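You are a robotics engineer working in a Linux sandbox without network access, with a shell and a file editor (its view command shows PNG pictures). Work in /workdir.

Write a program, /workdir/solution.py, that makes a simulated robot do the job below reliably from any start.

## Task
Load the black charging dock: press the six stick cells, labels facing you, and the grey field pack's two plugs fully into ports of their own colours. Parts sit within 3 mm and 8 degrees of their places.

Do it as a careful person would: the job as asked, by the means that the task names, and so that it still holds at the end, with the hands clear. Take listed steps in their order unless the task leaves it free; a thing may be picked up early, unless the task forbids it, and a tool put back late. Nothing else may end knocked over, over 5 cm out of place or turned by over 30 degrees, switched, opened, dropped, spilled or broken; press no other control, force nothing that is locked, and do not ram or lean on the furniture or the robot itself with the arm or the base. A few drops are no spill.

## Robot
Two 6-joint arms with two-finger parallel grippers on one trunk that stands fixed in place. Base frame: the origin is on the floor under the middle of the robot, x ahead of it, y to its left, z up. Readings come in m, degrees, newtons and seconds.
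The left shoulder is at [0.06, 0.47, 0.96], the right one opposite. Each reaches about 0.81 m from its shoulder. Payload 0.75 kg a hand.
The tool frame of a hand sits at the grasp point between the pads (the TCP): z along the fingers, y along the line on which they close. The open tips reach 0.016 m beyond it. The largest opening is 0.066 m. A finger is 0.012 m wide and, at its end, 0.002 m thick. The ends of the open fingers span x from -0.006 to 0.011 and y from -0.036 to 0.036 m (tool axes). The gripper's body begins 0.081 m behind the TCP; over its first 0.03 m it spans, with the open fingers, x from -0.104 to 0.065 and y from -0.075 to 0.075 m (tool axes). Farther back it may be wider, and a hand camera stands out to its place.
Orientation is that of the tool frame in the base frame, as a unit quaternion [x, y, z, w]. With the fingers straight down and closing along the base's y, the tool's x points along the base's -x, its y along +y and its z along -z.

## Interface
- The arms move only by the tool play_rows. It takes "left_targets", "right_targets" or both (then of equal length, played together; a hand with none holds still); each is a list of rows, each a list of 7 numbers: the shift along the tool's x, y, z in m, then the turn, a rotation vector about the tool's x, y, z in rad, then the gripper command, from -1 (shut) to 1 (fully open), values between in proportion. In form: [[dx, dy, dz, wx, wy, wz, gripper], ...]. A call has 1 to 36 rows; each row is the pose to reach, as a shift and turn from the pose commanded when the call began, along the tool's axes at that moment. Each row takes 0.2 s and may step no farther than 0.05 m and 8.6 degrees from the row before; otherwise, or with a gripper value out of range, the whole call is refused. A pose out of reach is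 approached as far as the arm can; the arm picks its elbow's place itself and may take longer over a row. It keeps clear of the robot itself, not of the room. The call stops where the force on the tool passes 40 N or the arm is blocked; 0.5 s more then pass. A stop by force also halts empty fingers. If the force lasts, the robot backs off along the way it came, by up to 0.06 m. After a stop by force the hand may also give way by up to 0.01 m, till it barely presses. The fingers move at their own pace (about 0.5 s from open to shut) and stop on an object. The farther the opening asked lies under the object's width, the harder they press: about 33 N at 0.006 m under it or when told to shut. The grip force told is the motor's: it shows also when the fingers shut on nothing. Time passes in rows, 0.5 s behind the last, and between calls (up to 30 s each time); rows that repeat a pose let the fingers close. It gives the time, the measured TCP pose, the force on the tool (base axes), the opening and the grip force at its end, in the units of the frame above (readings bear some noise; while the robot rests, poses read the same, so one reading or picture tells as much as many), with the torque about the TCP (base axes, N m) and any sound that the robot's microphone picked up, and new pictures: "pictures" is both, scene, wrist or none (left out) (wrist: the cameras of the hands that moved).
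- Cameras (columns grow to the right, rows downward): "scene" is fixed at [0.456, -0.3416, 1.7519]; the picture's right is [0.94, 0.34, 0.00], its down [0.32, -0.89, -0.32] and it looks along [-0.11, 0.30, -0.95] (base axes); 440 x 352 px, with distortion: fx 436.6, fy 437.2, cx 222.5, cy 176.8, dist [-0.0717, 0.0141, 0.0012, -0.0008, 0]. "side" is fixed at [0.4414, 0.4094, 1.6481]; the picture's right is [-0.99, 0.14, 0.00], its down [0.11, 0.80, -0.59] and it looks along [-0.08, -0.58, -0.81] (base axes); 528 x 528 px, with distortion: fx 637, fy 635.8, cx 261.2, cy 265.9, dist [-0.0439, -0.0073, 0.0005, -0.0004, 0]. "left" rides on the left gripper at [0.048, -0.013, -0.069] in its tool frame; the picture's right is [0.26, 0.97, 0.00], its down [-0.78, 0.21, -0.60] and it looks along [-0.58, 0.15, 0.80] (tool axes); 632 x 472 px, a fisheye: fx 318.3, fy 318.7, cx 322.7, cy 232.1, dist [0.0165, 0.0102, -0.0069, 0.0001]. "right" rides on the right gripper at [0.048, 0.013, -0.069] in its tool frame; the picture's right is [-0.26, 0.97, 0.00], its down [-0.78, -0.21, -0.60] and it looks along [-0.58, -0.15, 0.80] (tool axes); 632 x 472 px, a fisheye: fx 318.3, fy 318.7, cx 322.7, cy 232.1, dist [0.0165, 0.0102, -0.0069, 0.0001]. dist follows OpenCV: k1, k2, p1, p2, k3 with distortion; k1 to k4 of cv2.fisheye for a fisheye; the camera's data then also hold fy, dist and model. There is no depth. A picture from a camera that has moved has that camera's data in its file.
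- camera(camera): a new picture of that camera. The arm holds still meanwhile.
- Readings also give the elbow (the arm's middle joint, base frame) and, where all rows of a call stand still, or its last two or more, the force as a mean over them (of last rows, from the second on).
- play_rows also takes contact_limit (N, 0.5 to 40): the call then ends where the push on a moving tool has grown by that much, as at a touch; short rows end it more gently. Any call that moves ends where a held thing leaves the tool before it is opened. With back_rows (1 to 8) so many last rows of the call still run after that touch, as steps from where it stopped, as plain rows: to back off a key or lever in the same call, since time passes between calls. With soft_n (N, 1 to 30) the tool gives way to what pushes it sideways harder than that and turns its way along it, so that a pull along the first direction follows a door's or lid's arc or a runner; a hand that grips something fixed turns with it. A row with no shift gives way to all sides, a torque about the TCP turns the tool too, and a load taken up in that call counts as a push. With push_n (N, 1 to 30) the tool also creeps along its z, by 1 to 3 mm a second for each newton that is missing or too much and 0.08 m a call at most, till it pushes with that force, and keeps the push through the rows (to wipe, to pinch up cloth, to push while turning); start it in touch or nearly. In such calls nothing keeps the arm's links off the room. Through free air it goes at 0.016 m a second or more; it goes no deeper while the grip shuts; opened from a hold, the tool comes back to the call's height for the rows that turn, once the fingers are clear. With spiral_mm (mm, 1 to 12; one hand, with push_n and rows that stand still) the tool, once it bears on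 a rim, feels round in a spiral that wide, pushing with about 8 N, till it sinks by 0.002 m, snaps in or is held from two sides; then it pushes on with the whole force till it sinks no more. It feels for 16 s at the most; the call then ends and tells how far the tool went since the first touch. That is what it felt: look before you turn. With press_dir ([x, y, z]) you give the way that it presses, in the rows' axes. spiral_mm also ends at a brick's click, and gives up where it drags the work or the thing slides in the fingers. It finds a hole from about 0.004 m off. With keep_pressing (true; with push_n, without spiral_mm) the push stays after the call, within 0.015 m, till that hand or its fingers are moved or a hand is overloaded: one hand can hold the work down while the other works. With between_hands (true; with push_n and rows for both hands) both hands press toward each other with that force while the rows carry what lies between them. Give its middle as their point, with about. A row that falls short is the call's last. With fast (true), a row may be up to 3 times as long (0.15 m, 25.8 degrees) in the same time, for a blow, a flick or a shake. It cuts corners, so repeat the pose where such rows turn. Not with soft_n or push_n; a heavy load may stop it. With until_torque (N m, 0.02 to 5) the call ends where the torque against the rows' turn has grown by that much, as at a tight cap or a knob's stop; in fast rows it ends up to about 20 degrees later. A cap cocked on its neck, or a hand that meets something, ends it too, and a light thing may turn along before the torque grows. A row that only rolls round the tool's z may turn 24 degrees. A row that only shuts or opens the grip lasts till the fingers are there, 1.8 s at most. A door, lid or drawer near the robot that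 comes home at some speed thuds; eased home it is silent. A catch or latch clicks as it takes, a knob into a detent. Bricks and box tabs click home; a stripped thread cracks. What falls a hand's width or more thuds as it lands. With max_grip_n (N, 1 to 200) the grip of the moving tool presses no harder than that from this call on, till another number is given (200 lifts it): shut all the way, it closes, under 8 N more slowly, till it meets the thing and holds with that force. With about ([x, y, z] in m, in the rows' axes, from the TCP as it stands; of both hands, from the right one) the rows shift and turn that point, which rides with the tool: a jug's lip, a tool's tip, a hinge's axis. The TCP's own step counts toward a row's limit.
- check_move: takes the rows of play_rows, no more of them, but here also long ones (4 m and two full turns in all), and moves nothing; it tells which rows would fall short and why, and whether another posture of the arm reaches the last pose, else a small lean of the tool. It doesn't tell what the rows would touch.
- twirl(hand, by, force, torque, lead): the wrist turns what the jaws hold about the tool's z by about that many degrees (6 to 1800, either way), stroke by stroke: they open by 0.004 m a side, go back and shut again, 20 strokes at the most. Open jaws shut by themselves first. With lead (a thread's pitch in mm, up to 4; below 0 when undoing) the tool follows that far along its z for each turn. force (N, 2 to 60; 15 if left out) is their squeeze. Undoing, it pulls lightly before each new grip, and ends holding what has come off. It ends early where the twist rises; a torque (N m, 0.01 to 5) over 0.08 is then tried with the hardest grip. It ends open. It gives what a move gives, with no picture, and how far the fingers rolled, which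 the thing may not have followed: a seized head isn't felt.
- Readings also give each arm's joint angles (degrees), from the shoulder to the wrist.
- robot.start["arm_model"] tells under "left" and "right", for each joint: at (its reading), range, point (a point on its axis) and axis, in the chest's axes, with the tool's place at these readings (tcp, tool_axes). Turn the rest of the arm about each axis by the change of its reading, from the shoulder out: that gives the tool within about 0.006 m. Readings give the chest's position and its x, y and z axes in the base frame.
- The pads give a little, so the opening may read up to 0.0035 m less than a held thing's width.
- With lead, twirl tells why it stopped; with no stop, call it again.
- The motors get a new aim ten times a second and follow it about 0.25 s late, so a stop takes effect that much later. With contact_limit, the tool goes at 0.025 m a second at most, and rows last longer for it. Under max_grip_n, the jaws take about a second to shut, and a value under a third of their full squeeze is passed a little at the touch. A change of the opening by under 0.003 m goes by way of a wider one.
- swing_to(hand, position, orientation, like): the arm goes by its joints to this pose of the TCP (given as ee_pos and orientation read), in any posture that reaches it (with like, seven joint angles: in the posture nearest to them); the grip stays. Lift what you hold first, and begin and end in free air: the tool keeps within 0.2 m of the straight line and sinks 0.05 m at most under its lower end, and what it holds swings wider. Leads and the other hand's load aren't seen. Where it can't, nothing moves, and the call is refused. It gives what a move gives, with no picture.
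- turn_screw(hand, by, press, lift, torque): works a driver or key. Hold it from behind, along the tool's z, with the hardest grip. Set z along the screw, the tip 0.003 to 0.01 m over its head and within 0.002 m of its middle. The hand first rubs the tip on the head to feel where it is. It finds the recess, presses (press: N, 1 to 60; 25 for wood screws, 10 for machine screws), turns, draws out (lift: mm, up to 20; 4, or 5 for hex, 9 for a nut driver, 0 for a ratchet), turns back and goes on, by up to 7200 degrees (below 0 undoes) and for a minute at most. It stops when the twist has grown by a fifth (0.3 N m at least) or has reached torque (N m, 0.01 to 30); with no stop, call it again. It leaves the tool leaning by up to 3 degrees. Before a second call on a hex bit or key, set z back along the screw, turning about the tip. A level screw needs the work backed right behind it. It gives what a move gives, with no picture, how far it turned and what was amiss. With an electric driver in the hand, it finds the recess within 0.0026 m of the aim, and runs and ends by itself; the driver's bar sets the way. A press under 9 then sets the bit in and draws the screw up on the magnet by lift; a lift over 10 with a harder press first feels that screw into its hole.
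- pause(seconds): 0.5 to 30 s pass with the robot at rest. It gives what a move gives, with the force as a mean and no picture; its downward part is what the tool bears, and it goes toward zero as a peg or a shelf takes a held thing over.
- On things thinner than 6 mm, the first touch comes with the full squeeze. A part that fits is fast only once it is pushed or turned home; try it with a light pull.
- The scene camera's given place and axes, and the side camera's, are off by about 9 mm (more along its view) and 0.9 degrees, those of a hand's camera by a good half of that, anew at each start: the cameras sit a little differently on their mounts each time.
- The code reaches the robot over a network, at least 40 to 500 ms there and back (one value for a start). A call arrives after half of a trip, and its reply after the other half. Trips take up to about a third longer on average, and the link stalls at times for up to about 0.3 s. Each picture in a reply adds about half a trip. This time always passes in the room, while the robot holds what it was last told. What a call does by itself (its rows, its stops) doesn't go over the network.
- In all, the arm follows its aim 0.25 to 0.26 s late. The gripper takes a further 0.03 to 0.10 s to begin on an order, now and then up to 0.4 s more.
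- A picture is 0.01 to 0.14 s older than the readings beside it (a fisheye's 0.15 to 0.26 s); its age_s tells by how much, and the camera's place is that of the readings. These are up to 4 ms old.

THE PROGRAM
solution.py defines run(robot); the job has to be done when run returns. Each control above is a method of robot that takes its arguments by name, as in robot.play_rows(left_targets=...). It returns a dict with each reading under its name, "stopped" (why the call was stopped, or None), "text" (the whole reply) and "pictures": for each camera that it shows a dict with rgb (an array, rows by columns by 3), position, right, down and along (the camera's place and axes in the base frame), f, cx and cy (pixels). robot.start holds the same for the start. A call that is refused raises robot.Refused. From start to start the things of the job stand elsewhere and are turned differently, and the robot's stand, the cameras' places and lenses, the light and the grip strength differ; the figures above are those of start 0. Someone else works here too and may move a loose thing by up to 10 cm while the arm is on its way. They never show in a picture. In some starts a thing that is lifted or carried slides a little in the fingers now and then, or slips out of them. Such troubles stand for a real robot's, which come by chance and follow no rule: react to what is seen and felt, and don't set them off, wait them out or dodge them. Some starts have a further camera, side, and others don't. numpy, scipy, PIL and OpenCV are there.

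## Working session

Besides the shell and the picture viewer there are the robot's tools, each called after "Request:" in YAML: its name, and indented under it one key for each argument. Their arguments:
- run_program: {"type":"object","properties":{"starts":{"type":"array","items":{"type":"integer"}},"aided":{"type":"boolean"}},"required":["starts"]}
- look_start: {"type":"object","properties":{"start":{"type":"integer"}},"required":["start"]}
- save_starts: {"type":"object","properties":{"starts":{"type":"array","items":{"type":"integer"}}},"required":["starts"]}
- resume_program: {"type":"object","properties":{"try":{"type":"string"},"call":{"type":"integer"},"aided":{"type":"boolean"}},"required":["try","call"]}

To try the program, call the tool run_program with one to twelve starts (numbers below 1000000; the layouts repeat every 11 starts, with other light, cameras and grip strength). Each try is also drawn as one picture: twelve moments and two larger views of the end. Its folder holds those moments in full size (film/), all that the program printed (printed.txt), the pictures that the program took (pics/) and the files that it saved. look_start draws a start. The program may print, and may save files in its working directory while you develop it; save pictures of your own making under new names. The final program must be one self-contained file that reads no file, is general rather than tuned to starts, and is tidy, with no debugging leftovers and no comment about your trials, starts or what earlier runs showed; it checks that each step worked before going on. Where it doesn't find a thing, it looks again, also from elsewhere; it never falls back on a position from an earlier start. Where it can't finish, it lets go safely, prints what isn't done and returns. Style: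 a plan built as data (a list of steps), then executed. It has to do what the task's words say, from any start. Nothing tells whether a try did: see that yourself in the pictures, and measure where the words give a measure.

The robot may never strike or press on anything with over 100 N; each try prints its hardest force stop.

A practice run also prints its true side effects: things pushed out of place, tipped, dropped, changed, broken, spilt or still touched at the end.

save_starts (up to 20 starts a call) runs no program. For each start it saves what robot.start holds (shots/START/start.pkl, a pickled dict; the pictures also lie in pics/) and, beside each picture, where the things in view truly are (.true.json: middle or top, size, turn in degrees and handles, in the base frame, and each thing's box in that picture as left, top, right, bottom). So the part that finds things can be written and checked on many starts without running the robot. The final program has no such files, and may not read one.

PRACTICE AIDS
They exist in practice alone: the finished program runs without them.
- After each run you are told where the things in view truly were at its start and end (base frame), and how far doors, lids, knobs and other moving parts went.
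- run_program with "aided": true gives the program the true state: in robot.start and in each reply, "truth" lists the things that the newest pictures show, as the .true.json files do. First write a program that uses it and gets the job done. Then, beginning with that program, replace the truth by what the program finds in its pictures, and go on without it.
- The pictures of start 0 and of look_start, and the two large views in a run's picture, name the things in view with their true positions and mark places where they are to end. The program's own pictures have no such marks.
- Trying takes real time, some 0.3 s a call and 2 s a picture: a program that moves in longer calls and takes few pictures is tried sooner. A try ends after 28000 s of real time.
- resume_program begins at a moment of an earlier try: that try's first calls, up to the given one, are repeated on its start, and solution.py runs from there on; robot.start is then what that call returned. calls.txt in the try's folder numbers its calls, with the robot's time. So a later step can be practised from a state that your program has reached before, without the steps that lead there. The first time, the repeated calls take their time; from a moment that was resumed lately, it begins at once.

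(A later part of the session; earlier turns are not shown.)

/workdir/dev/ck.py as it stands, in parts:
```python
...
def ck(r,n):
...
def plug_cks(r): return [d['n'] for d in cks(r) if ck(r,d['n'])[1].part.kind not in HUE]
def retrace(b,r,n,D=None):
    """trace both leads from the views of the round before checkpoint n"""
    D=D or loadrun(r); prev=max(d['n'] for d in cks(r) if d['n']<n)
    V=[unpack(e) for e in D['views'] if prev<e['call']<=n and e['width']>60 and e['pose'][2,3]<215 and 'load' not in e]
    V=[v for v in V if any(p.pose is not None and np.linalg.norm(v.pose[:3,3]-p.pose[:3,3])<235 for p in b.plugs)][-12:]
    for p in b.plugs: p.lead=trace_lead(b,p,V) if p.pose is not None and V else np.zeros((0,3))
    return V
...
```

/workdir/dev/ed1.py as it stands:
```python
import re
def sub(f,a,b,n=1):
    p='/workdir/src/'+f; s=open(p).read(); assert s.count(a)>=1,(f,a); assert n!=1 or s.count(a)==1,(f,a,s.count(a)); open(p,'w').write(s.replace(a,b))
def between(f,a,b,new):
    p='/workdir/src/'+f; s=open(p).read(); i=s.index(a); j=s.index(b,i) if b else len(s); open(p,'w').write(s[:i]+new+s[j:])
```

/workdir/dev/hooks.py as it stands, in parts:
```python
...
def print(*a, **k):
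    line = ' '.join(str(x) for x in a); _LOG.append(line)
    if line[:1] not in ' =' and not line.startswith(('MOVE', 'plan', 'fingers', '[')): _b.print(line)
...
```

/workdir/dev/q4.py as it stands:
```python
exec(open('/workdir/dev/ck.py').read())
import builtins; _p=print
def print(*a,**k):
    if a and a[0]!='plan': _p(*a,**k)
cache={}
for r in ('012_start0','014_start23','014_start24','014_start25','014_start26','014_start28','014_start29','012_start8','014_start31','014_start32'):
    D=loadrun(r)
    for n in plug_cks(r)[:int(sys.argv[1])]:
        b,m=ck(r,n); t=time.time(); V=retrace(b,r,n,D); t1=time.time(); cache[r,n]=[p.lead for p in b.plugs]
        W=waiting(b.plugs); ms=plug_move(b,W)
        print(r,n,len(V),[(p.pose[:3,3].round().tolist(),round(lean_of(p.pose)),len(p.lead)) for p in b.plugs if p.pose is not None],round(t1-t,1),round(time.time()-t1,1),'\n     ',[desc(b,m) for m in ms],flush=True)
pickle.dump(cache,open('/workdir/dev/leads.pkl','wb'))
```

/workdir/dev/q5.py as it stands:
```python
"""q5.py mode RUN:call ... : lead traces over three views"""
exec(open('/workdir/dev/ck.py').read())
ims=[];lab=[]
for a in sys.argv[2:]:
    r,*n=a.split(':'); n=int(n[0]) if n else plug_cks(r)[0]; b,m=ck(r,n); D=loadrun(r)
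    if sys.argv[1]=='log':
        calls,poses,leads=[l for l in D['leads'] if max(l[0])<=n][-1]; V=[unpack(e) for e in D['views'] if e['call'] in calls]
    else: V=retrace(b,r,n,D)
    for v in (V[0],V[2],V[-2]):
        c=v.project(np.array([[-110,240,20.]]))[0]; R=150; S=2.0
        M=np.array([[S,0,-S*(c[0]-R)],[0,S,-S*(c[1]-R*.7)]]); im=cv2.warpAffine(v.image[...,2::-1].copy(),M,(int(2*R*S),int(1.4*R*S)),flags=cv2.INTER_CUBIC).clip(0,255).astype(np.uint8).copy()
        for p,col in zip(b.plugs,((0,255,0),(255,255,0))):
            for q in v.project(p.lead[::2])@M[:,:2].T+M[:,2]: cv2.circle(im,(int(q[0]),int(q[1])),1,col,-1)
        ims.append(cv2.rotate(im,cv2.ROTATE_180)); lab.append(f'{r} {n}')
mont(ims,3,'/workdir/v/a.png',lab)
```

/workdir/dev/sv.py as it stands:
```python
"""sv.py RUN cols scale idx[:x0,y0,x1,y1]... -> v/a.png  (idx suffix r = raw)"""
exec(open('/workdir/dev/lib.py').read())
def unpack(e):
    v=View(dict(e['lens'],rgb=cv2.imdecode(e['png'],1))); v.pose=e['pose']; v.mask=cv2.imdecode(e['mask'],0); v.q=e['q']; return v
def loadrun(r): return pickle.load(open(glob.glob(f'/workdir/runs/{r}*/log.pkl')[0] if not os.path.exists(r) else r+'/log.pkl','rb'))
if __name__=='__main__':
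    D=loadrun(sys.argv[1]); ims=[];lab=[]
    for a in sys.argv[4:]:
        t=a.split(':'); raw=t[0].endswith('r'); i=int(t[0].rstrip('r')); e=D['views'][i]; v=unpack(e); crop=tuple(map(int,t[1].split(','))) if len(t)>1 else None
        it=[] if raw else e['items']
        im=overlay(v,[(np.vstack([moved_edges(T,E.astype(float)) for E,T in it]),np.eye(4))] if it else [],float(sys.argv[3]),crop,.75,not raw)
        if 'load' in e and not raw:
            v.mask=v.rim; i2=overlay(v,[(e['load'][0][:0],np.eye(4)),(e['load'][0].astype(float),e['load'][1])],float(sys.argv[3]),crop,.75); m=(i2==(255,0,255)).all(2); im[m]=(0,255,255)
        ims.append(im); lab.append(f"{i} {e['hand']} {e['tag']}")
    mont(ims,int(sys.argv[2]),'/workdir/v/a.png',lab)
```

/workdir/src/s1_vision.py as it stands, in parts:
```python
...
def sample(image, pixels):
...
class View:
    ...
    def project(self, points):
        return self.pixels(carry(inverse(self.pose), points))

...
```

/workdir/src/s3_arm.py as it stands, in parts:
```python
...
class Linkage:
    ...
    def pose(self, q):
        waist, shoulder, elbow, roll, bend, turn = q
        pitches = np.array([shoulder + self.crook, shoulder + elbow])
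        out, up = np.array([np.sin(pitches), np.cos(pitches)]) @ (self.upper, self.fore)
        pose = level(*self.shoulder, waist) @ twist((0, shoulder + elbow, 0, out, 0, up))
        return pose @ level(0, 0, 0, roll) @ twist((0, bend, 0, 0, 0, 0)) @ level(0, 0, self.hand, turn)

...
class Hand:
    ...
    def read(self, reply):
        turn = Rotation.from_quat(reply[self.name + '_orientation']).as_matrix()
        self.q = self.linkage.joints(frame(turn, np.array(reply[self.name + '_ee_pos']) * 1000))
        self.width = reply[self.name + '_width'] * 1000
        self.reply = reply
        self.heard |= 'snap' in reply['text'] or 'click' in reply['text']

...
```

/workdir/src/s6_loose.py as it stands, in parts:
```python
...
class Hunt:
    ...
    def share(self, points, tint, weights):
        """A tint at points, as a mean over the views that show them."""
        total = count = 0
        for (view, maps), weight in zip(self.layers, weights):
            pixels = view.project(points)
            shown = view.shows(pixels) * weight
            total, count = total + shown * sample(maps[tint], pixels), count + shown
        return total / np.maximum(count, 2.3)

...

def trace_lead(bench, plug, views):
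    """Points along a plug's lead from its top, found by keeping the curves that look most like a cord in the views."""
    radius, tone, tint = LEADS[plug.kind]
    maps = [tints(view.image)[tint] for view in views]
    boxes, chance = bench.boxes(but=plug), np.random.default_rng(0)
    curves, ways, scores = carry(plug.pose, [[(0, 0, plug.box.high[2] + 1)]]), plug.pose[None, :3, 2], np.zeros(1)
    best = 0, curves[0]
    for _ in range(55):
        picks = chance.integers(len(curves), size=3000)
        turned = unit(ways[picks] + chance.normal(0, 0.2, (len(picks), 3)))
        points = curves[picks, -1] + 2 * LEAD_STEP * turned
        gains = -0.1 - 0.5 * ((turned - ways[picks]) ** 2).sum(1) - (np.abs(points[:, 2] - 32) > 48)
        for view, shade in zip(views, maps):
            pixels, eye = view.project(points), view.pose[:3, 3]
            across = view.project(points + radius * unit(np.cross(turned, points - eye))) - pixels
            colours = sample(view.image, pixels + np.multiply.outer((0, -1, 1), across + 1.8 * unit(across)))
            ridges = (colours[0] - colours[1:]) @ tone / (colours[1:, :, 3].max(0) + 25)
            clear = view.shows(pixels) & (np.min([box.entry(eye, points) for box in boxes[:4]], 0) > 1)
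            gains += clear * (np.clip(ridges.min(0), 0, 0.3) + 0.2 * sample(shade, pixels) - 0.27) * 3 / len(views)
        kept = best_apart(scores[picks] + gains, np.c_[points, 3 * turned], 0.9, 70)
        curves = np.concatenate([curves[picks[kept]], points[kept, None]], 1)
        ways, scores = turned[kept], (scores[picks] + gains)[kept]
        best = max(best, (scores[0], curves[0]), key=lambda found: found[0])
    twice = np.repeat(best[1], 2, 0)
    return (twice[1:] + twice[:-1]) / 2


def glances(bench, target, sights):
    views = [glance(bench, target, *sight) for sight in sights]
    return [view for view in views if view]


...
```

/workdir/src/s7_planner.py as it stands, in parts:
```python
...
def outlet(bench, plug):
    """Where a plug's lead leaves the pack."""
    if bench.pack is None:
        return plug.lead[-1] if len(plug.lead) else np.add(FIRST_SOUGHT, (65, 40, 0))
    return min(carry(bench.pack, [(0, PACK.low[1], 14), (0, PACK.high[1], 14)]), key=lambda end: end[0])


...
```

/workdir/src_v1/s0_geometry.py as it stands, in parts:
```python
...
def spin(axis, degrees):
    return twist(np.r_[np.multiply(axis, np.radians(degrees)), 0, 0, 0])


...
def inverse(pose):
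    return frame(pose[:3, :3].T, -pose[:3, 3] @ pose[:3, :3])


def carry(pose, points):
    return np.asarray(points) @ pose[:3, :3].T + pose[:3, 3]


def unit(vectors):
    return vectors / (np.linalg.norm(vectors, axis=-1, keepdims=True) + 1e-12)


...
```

View /workdir/v/a.png

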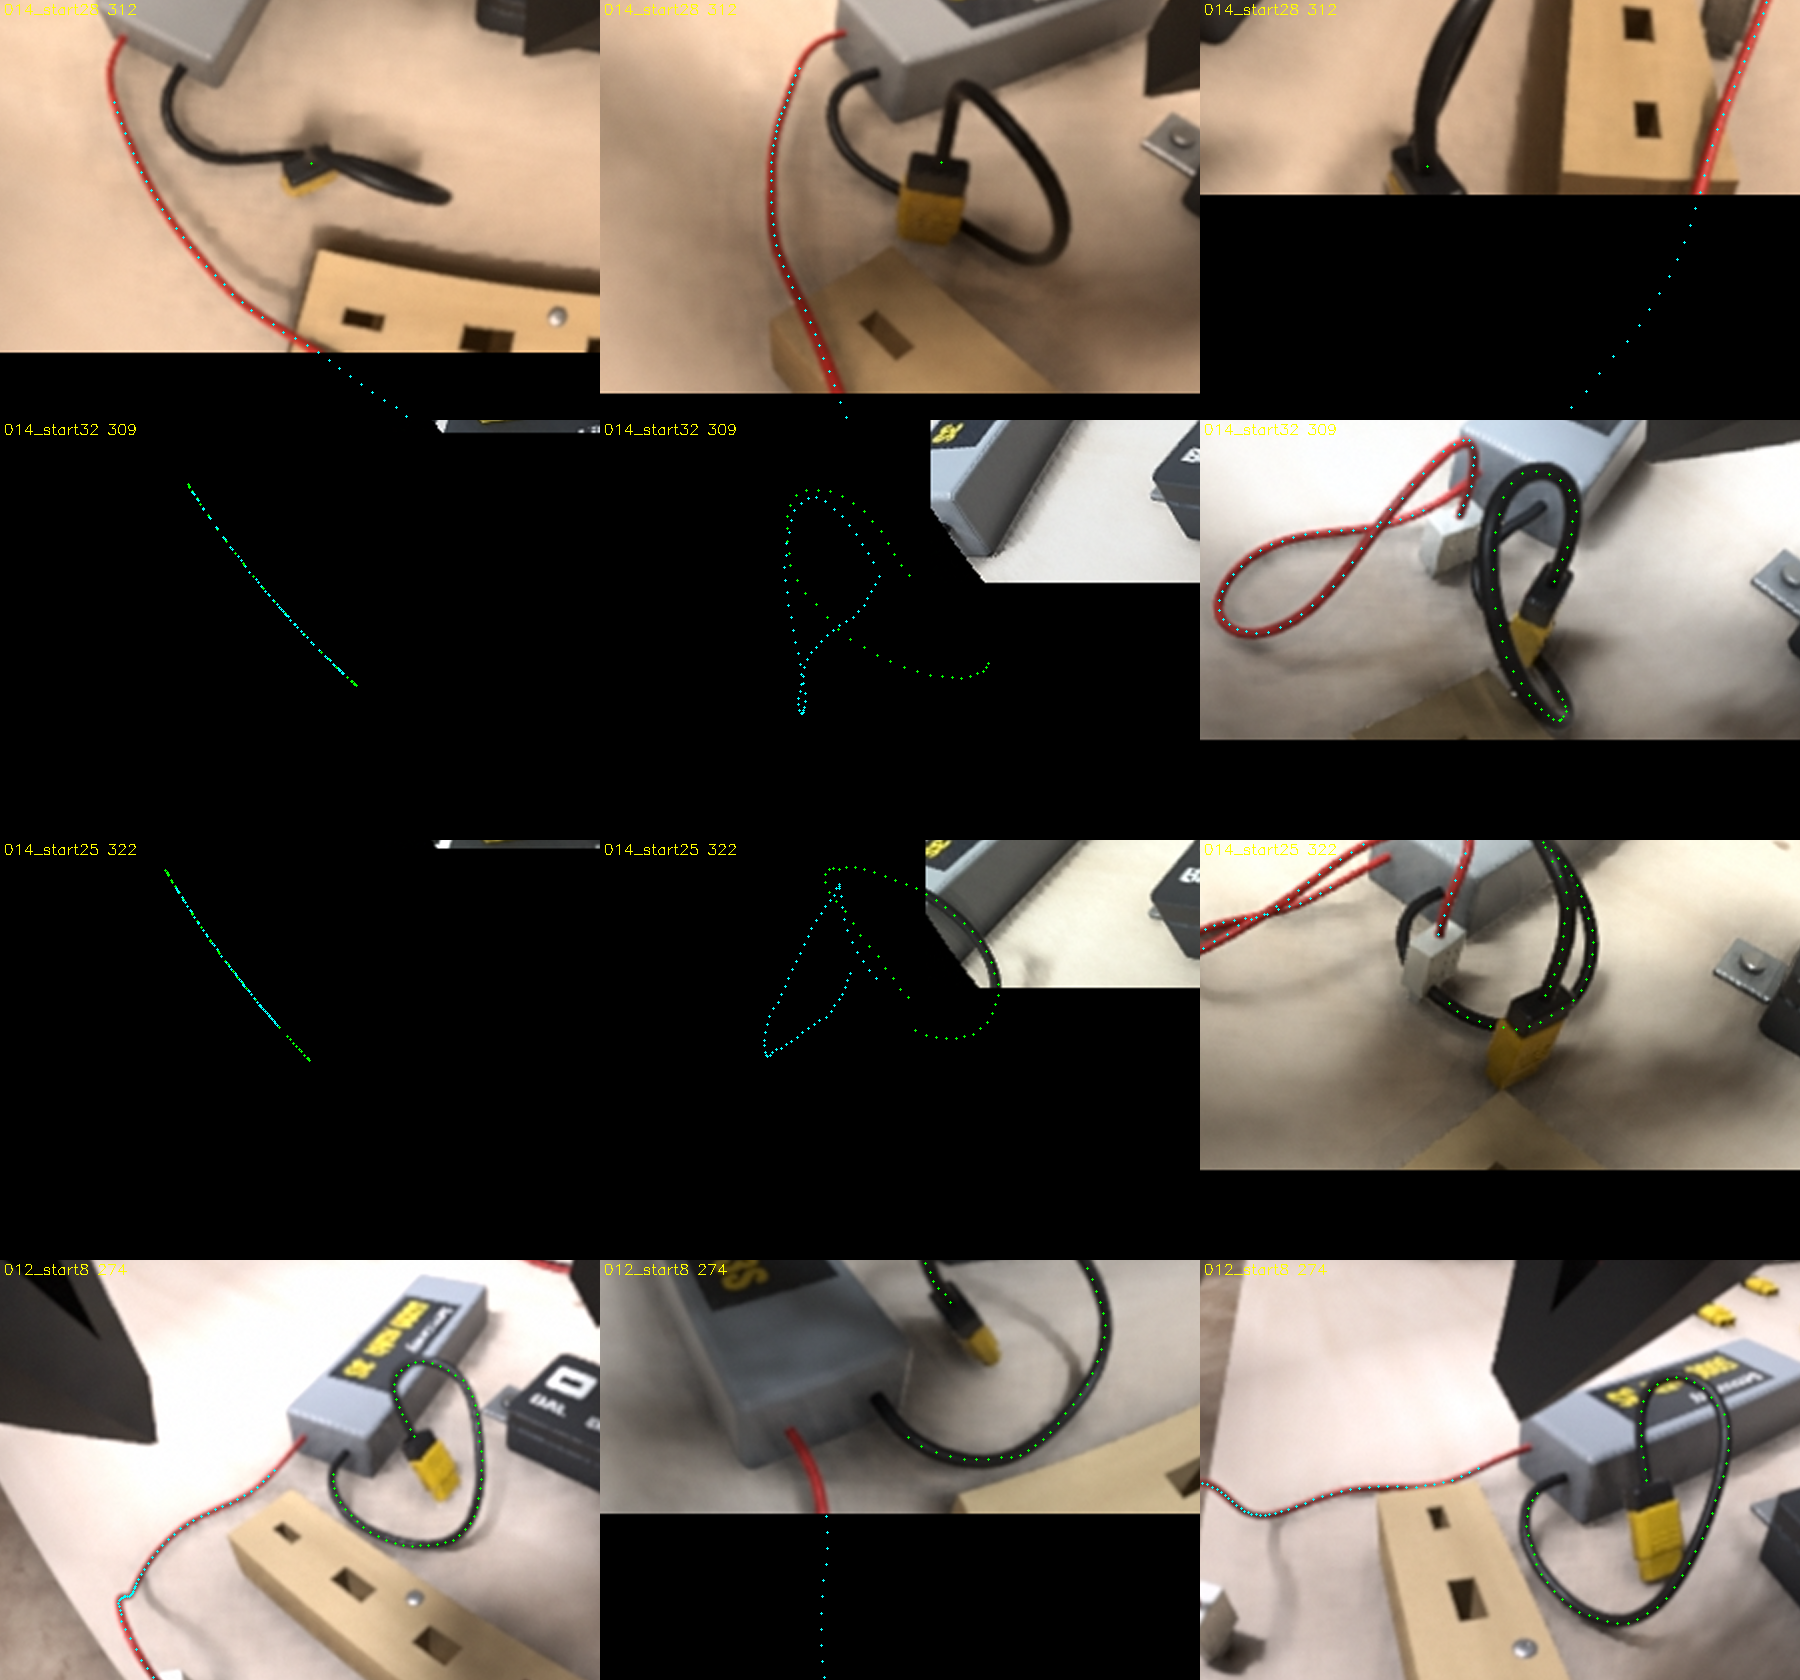

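```bash
cd /workdir && cat > /tmp/e.py <<'EOF'
exec(open('/workdir/dev/ed1.py').read())
sub('s6_loose.py',"""        gains = -0.1 - 0.5 * ((turned - ways[picks]) ** 2).sum(1) - (np.abs(points[:, 2] - 32) > 48)
""","""        total = count = 0
""")
sub('s6_loose.py',"""            gains += clear * (np.clip(ridges.min(0), 0, 0.3) + 0.2 * sample(shade, pixels) - 0.27) * 3 / len(views)
""","""            total, count = total + clear * (np.clip(ridges.min(0), 0, 0.3) + 0.2 * sample(shade, pixels) - 0.25), count + clear
        gains = 3 * total / (count + 1) - 0.08 - 0.5 * ((turned - ways[picks]) ** 2).sum(1) - (np.abs(points[:, 2] - 36) > 58)
""")
s=open('/workdir/dev/ck.py').read()
s=s.replace("if any(p.pose is not None and np.linalg.norm(v.pose[:3,3]-p.pose[:3,3])<235 for p in b.plugs)][-12:]","if any(p.pose is not None and np.linalg.norm(v.pose[:3,3]-p.pose[:3,3])<235 and np.linalg.norm(v.project(carry(p.pose,[(0,0,12)]))[0]-(320,165))<50 for p in b.plugs)][-16:]")
open('/workdir/dev/ck.py','w').write(s)
EOF
python3 /tmp/e.py; python3 dev/q4.py 1;  python3 dev/q5.py new 014_start28 014_start32 014_start25 014_start23
```

```text
012_start0 308 1 [([-97.0, 240.0, -1.0], 1, 111), ([-97.0, 274.0, -1.0], 3, 65)] 2.0 1.5 
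      ['y r s0 t40 d10 g10>wide spare ,0 hz0.00']
014_start23 334 3 [([-97.0, 240.0, -0.0], 2, 111), ([-67.0, 230.0, -0.0], 1, 111)] 3.7 17.8 
      ['PULL w l s=14 at [-68. 231.  36.] z[-0.4 -0.7 -0.6] to [-186.  341.   39.] hz0.05']
014_start24 319 0 [([-265.0, 172.0, -14.0], 55, 0), ([-95.0, 245.0, 2.0], 35, 0)] 0.6 3.3 
      ['y l s180 t45 d10 g10>wide spare ,180 hz0.00']
014_start25 322 1 [([-97.0, 240.0, -1.0], 0, 73), ([-95.0, 274.0, -1.0], 1, 111)] 2.0 2.2 
      ['y l s270 t40 d10 g10>wide spare ,0 hz0.00']
014_start26 326 2 [([-97.0, 240.0, -0.0], 5, 111), ([-97.0, 273.0, -1.0], 1, 111)] 2.4 3.2 
      ['y l s0 t45 d10 g10>yellow port,0 hz0.26']
014_start28 312 0 [([-98.0, 240.0, -0.0], 0, 0), ([-165.0, 158.0, 0.0], 9, 0)] 0.9 7.0 
      ['y l s0 t30 d10 g10>wide spare ,0 hz0.00']
014_start29 399 0 [([-96.0, 240.0, -1.0], 1, 0), ([-177.0, 191.0, 0.0], 12, 0)] 0.8 8.1 
      ['y l s270 t35 d10 g10>yellow port,0 hz0.00']
012_start8 274 0 [([-68.0, 198.0, 1.0], 32, 0), ([-201.0, 195.0, 1.0], 14, 0)] 0.7 2.9 
      ['y r s180 t45 d10 g10>wide spare ,180 hz0.00']
014_start31 328 0 [([-96.0, 240.0, -0.0], 0, 0), ([-47.0, 180.0, -0.0], 0, 0)] 0.8 4.9 
      ['y r s90 t35 d10 g10>wide spare ,0 hz0.00']
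014_start32 309 1 [([-97.0, 240.0, -0.0], 1, 111), ([-97.0, 274.0, -1.0], 3, 111)] 2.2 2.3 
      ['y l s270 t35 d10 g10>wide spare ,0 hz0.00']Traceback (most recent call last):
  File "/workdir/dev/q5.py", line 9, in <module>
    for v in (V[0],V[2],V[-2]):
              ~^^^
IndexError: list index out of range
```

View /workdir/v/a.png

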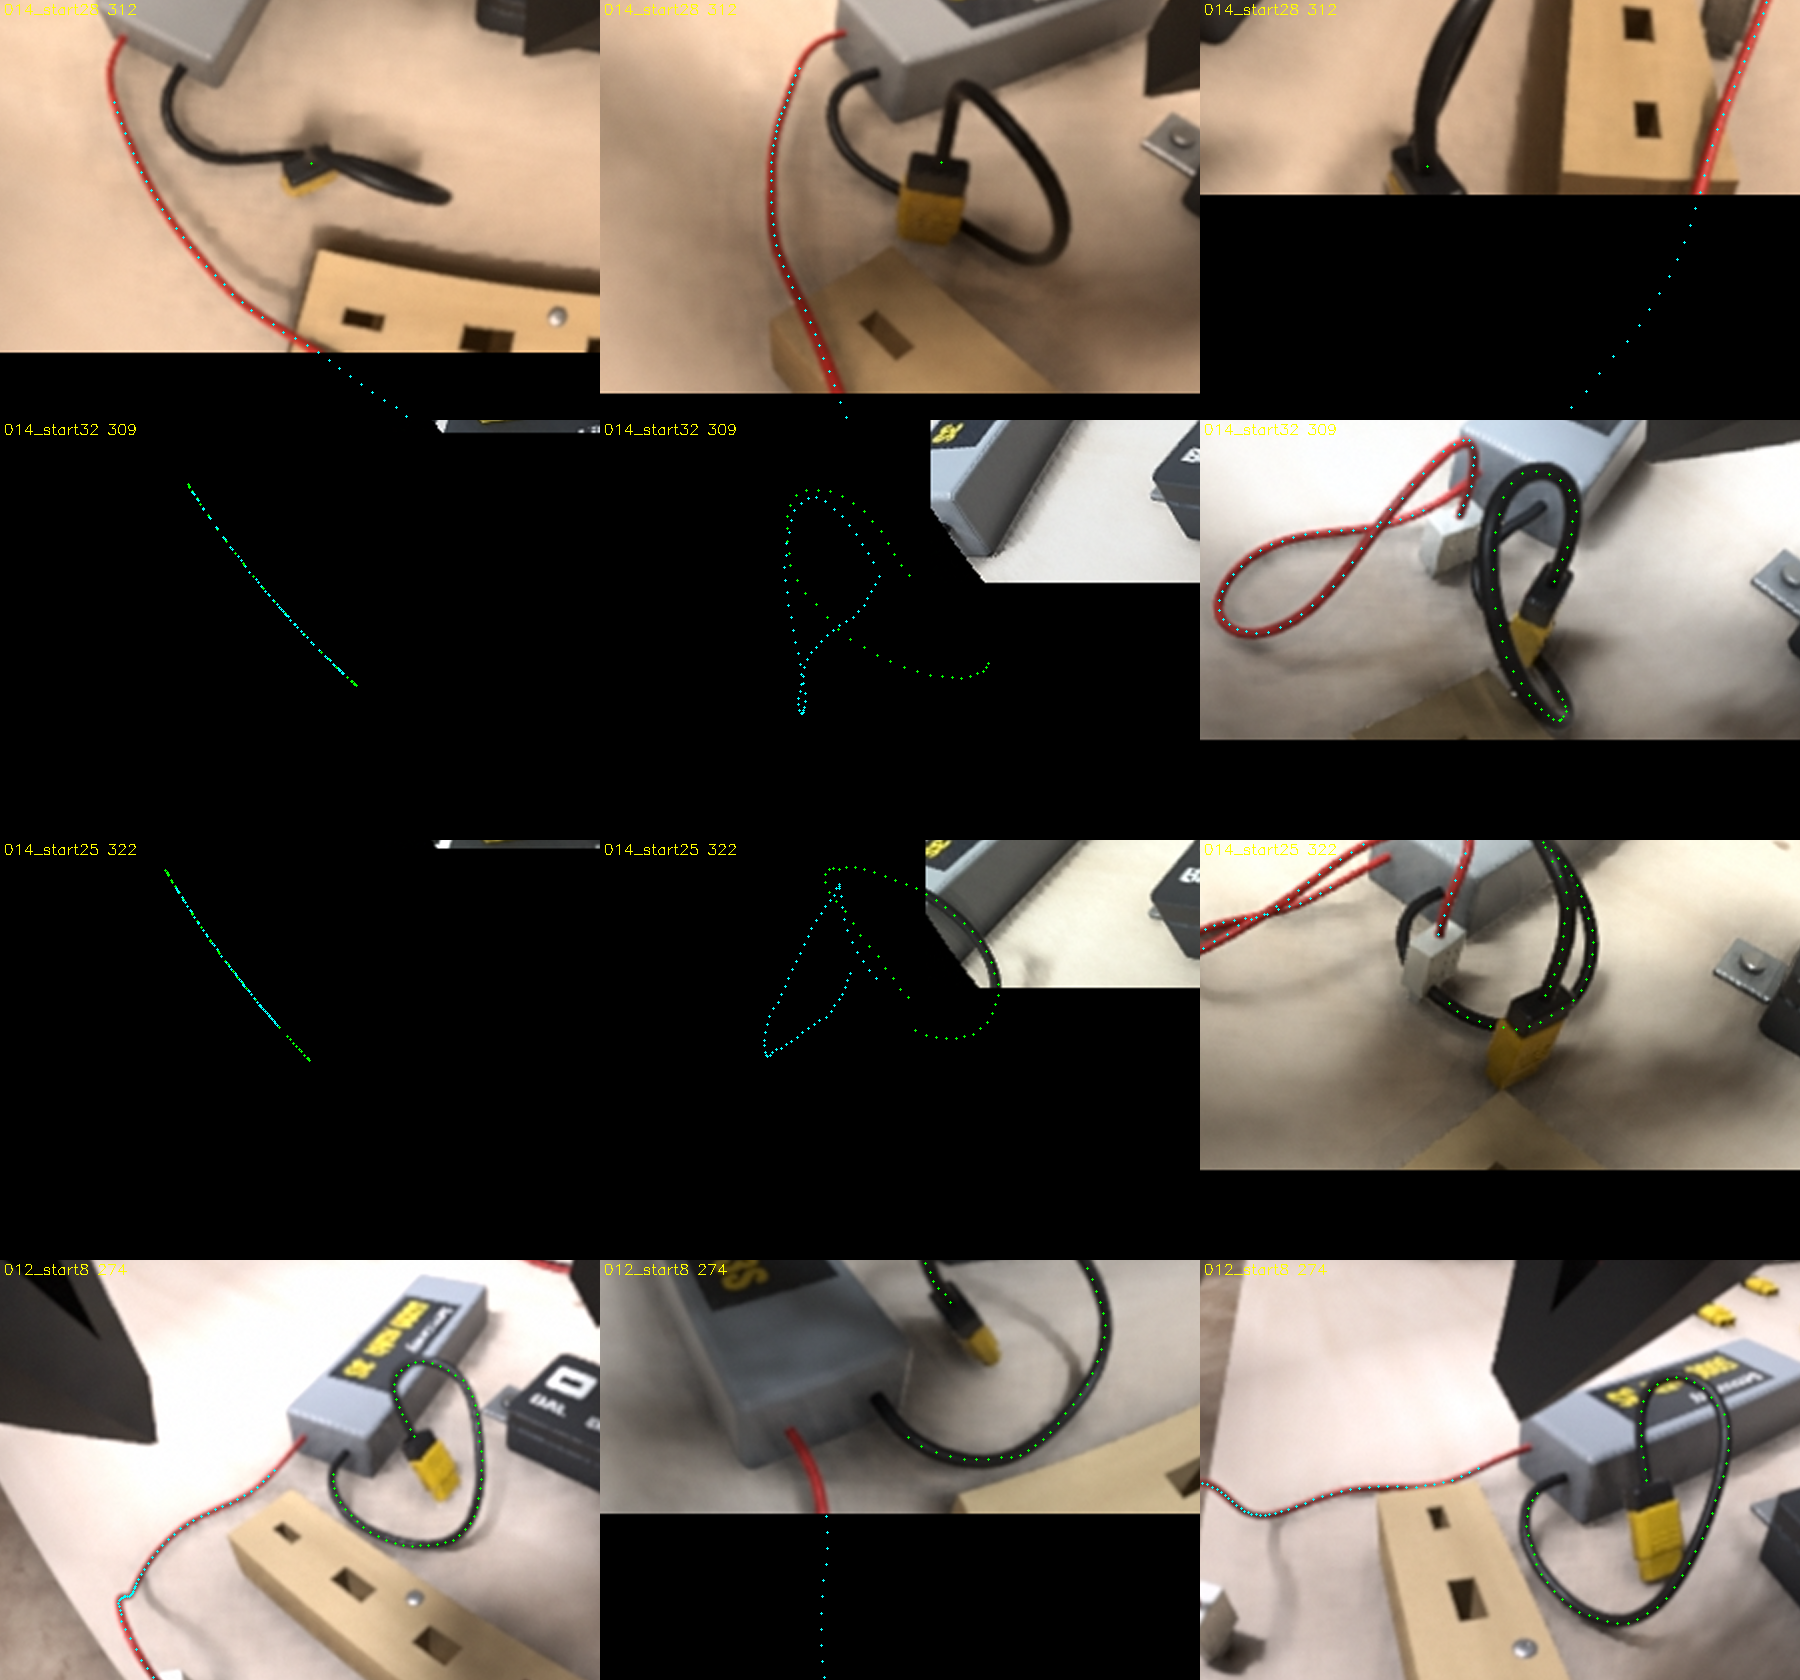

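```bash
cd /workdir && python3 - <<'EOF'
s=open('/workdir/dev/ck.py').read()
s=s.replace("np.linalg.norm(v.project(carry(p.pose,[(0,0,12)]))[0]-(320,165))<50","unit(carry(p.pose,(0,0,12))-v.pose[:3,3])@(v.pose@inverse(e2m[id(v)])@spin(Y,-12))[:3,2]>0.995")
s=s.replace("    V=[unpack(e) for e in D['views'] if prev<e['call']<=n and e['width']>60 and e['pose'][2,3]<215 and 'load' not in e]\n","    E=[e for e in D['views'] if prev<e['call']<=n and e['width']>60 and 'load' not in e]; V=[unpack(e) for e in E]; e2m={id(v):e['mount'] for v,e in zip(V,E)}\n")
open('/workdir/dev/ck.py','w').write(s)
EOF
python3 dev/q4.py 1;  python3 dev/q5.py new 014_start28 014_start32 014_start25 014_start23
```

```text
012_start0 308 8 [([-97.0, 240.0, -1.0], 1, 79), ([-97.0, 274.0, -1.0], 3, 111)] 5.6 2.0 
      ['y r s0 t40 d10 g10>wide spare ,0 hz0.00']
014_start23 334 14 [([-97.0, 240.0, -0.0], 2, 111), ([-67.0, 230.0, -0.0], 1, 111)] 8.9 19.3 
      ['PULL w l s=42 at [-82. 233.  58.] z[ 0.2 -0.  -1. ] to [-186.  335.   61.] hz0.01']
014_start24 319 8 [([-265.0, 172.0, -14.0], 55, 111), ([-95.0, 245.0, 2.0], 35, 111)] 5.0 3.0 
      ['y l s180 t45 d10 g10>wide spare ,180 hz0.00']
014_start25 322 8 [([-97.0, 240.0, -1.0], 0, 97), ([-95.0, 274.0, -1.0], 1, 111)] 5.7 1.9 
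      ['y l s270 t40 d10 g10>wide spare ,0 hz0.00']
014_start26 326 8 [([-97.0, 240.0, -0.0], 5, 111), ([-97.0, 273.0, -1.0], 1, 111)] 5.3 4.4 
      ['y l s0 t45 d10 g10>yellow port,0 hz0.00']
014_start28 312 14 [([-98.0, 240.0, -0.0], 0, 43), ([-165.0, 158.0, 0.0], 9, 111)] 8.9 5.7 
      ['y l s0 t30 d10 g10>wide spare ,0 hz0.00']
014_start29 399 8 [([-96.0, 240.0, -1.0], 1, 111), ([-177.0, 191.0, 0.0], 12, 111)] 5.8 4.5 
      ['y l s0 t25 d10 g10>wide spare ,0 hz0.00']
012_start8 274 10 [([-68.0, 198.0, 1.0], 32, 111), ([-201.0, 195.0, 1.0], 14, 111)] 6.3 3.5 
      ['y r s180 t40 d10 g24>wide spare ,180 hz0.00']
014_start31 328 8 [([-96.0, 240.0, -0.0], 0, 111), ([-47.0, 180.0, -0.0], 0, 111)] 4.8 2.4 
      ['y r s90 t35 d10 g10>wide spare ,0 hz0.79']
014_start32 309 8 [([-97.0, 240.0, -0.0], 1, 105), ([-97.0, 274.0, -1.0], 3, 111)] 4.9 16.3 
      ['PULL y l s=42 at [-111.  246.   61.] z[ 0.2 -0.  -1. ] to [-159.  366.   64.] hz0.08']
```

View /workdir/v/a.png

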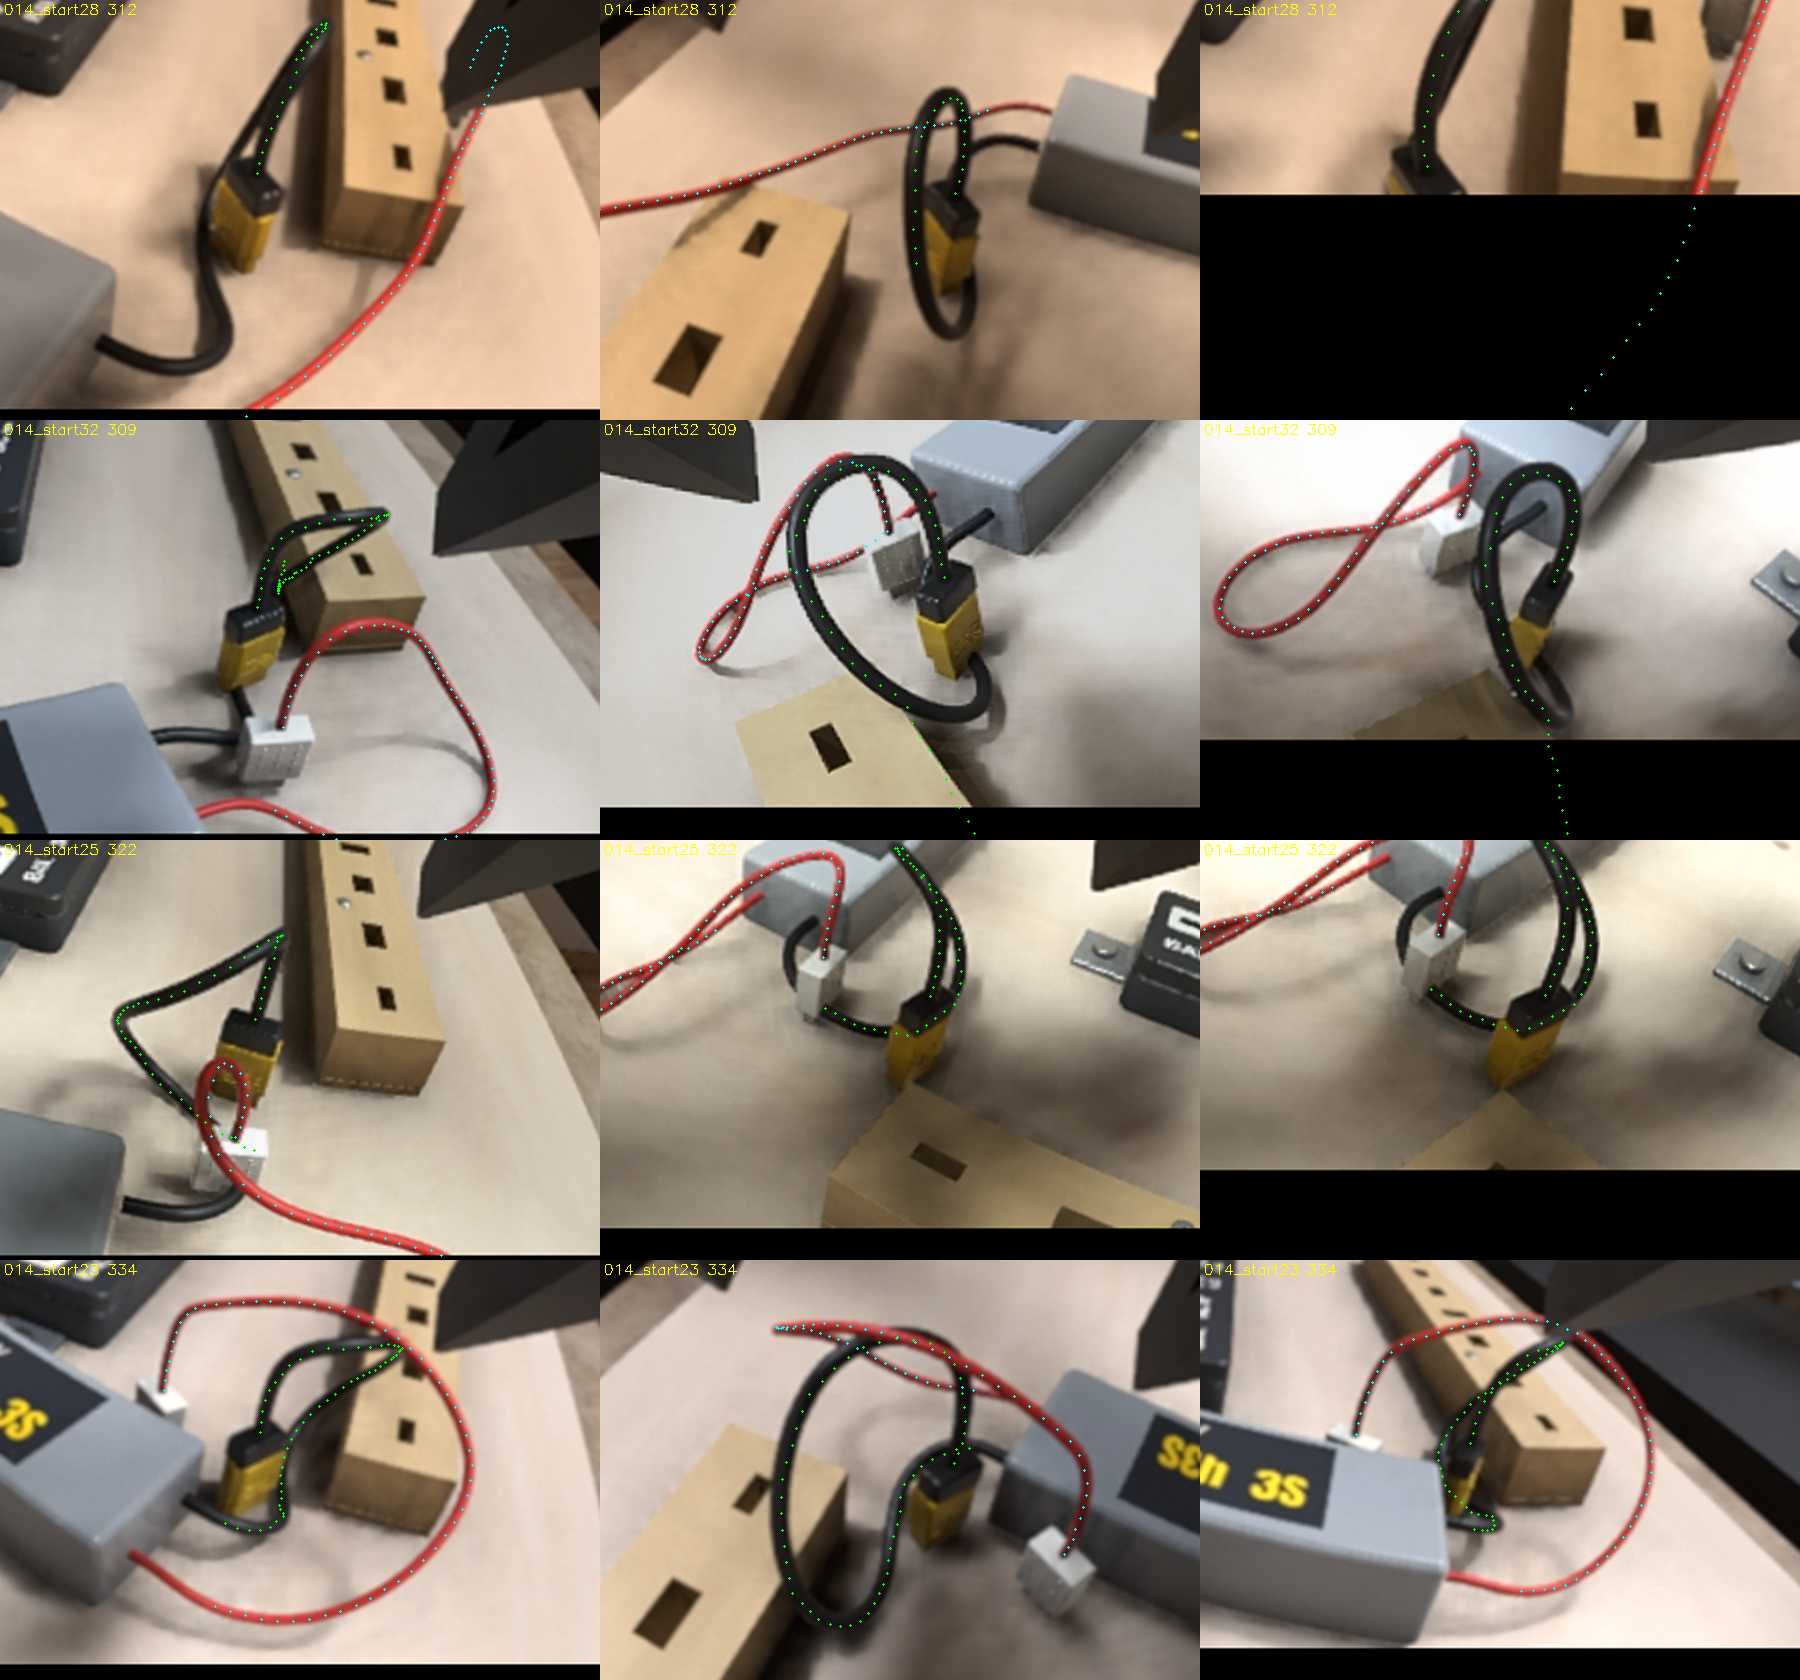

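```bash
cd /workdir && cat > dev/q6.py <<'EOF'
exec(open('/workdir/dev/ck.py').read())
import inspect
src=open('/workdir/src/s6_loose.py').read(); base=src[src.index('def trace_lead'):src.index('def glances')]
VAR={'base':[], 'wide':[('across + 1.8 * unit','across + 3.0 * unit')],
 'wide+tint':[('across + 1.8 * unit','across + 3.0 * unit'),('0.2 * sample(shade, pixels) - 0.25','0.3 * sample(shade, pixels) - 0.3')],
 'mean':[('across + 1.8 * unit','across + 2.5 * unit'),('np.clip(ridges.min(0), 0, 0.3)','np.clip(ridges, 0, 0.3).mean(0)'),('(count + 1)','(count + 2)')],
 'c3':[('across + 1.8 * unit','across + 3.0 * unit'),('(count + 1)','(count + 3)'),('- 0.25)','- 0.22)')]}
names=sys.argv[1].split(',')
for r in ('012_start0','014_start23','014_start25','014_start26','014_start28','014_start29','014_start31','014_start32'):
    D=loadrun(r)
    for n in plug_cks(r)[:2]:
        b,m=ck(r,n); tl=trace_lead; trace_lead=lambda *a:np.zeros((0,3)); V=retrace(b,r,n,D); trace_lead=tl; out=''
        if not V or b.plugs[0].pose is None: continue
        for k in names:
            s=base
            for a,c in VAR[k]: assert a in s; s=s.replace(a,c)
            exec(s); L=trace_lead(b,b.plugs[0],V); out+=f' {k}:{len(L)}/{np.linalg.norm(L[-1]-outlet(b,b.plugs[0])):.0f}'
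        print(r,n,len(V),out,flush=True)
EOF
python3 dev/q6.py base,wide,wide+tint > /tmp/a.txt & python3 dev/q6.py mean,c3 > /tmp/b.txt; wait; paste /tmp/a.txt /tmp/b.txt | cut -c1-170
```

```text
012_start0 308 8  base:79/56 wide:79/56 wide+tint:79/57	012_start0 308 8  mean:97/38 c3:77/56
012_start0 418 13  base:111/18 wide:111/19 wide+tint:111/21	012_start0 418 13  mean:111/20 c3:111/19
014_start23 334 14  base:111/17 wide:111/17 wide+tint:111/16	014_start23 334 14  mean:111/16 c3:111/16
014_start23 360 8  base:111/15 wide:111/17 wide+tint:111/17	014_start23 360 8  mean:111/15 c3:111/17
014_start25 322 8  base:97/45 wide:95/45 wide+tint:97/45	014_start25 322 8  mean:97/44 c3:97/45
014_start25 351 8  base:97/43 wide:95/43 wide+tint:95/44	014_start25 351 8  mean:99/44 c3:97/45
014_start26 326 8  base:111/16 wide:111/14 wide+tint:111/14	014_start26 326 8  mean:111/15 c3:111/15
014_start26 370 4  base:111/17 wide:111/16 wide+tint:111/15	014_start26 370 4  mean:111/15 c3:111/16
014_start28 312 14  base:43/100 wide:45/99 wide+tint:35/101	014_start28 312 14  mean:111/19 c3:111/20
014_start28 403 12  base:1/65 wide:27/98 wide+tint:1/65	014_start28 403 12  mean:111/19 c3:111/19
014_start29 399 8  base:111/19 wide:111/20 wide+tint:111/20	014_start29 399 8  mean:111/19 c3:111/21
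014_start29 453 8  base:107/26 wide:111/18 wide+tint:107/26	014_start29 453 8  mean:111/21 c3:111/18
014_start31 328 8  base:111/18 wide:111/19 wide+tint:111/18	014_start31 328 8  mean:111/17 c3:111/18
014_start31 385 8  base:111/19 wide:111/19 wide+tint:111/19	014_start31 385 8  mean:111/18 c3:111/20
014_start32 309 8  base:105/143 wide:81/60 wide+tint:81/59	014_start32 309 8  mean:81/60 c3:111/23
014_start32 379 10  base:43/81 wide:45/81 wide+tint:111/17	014_start32 379 10  mean:111/16 c3:103/13
```

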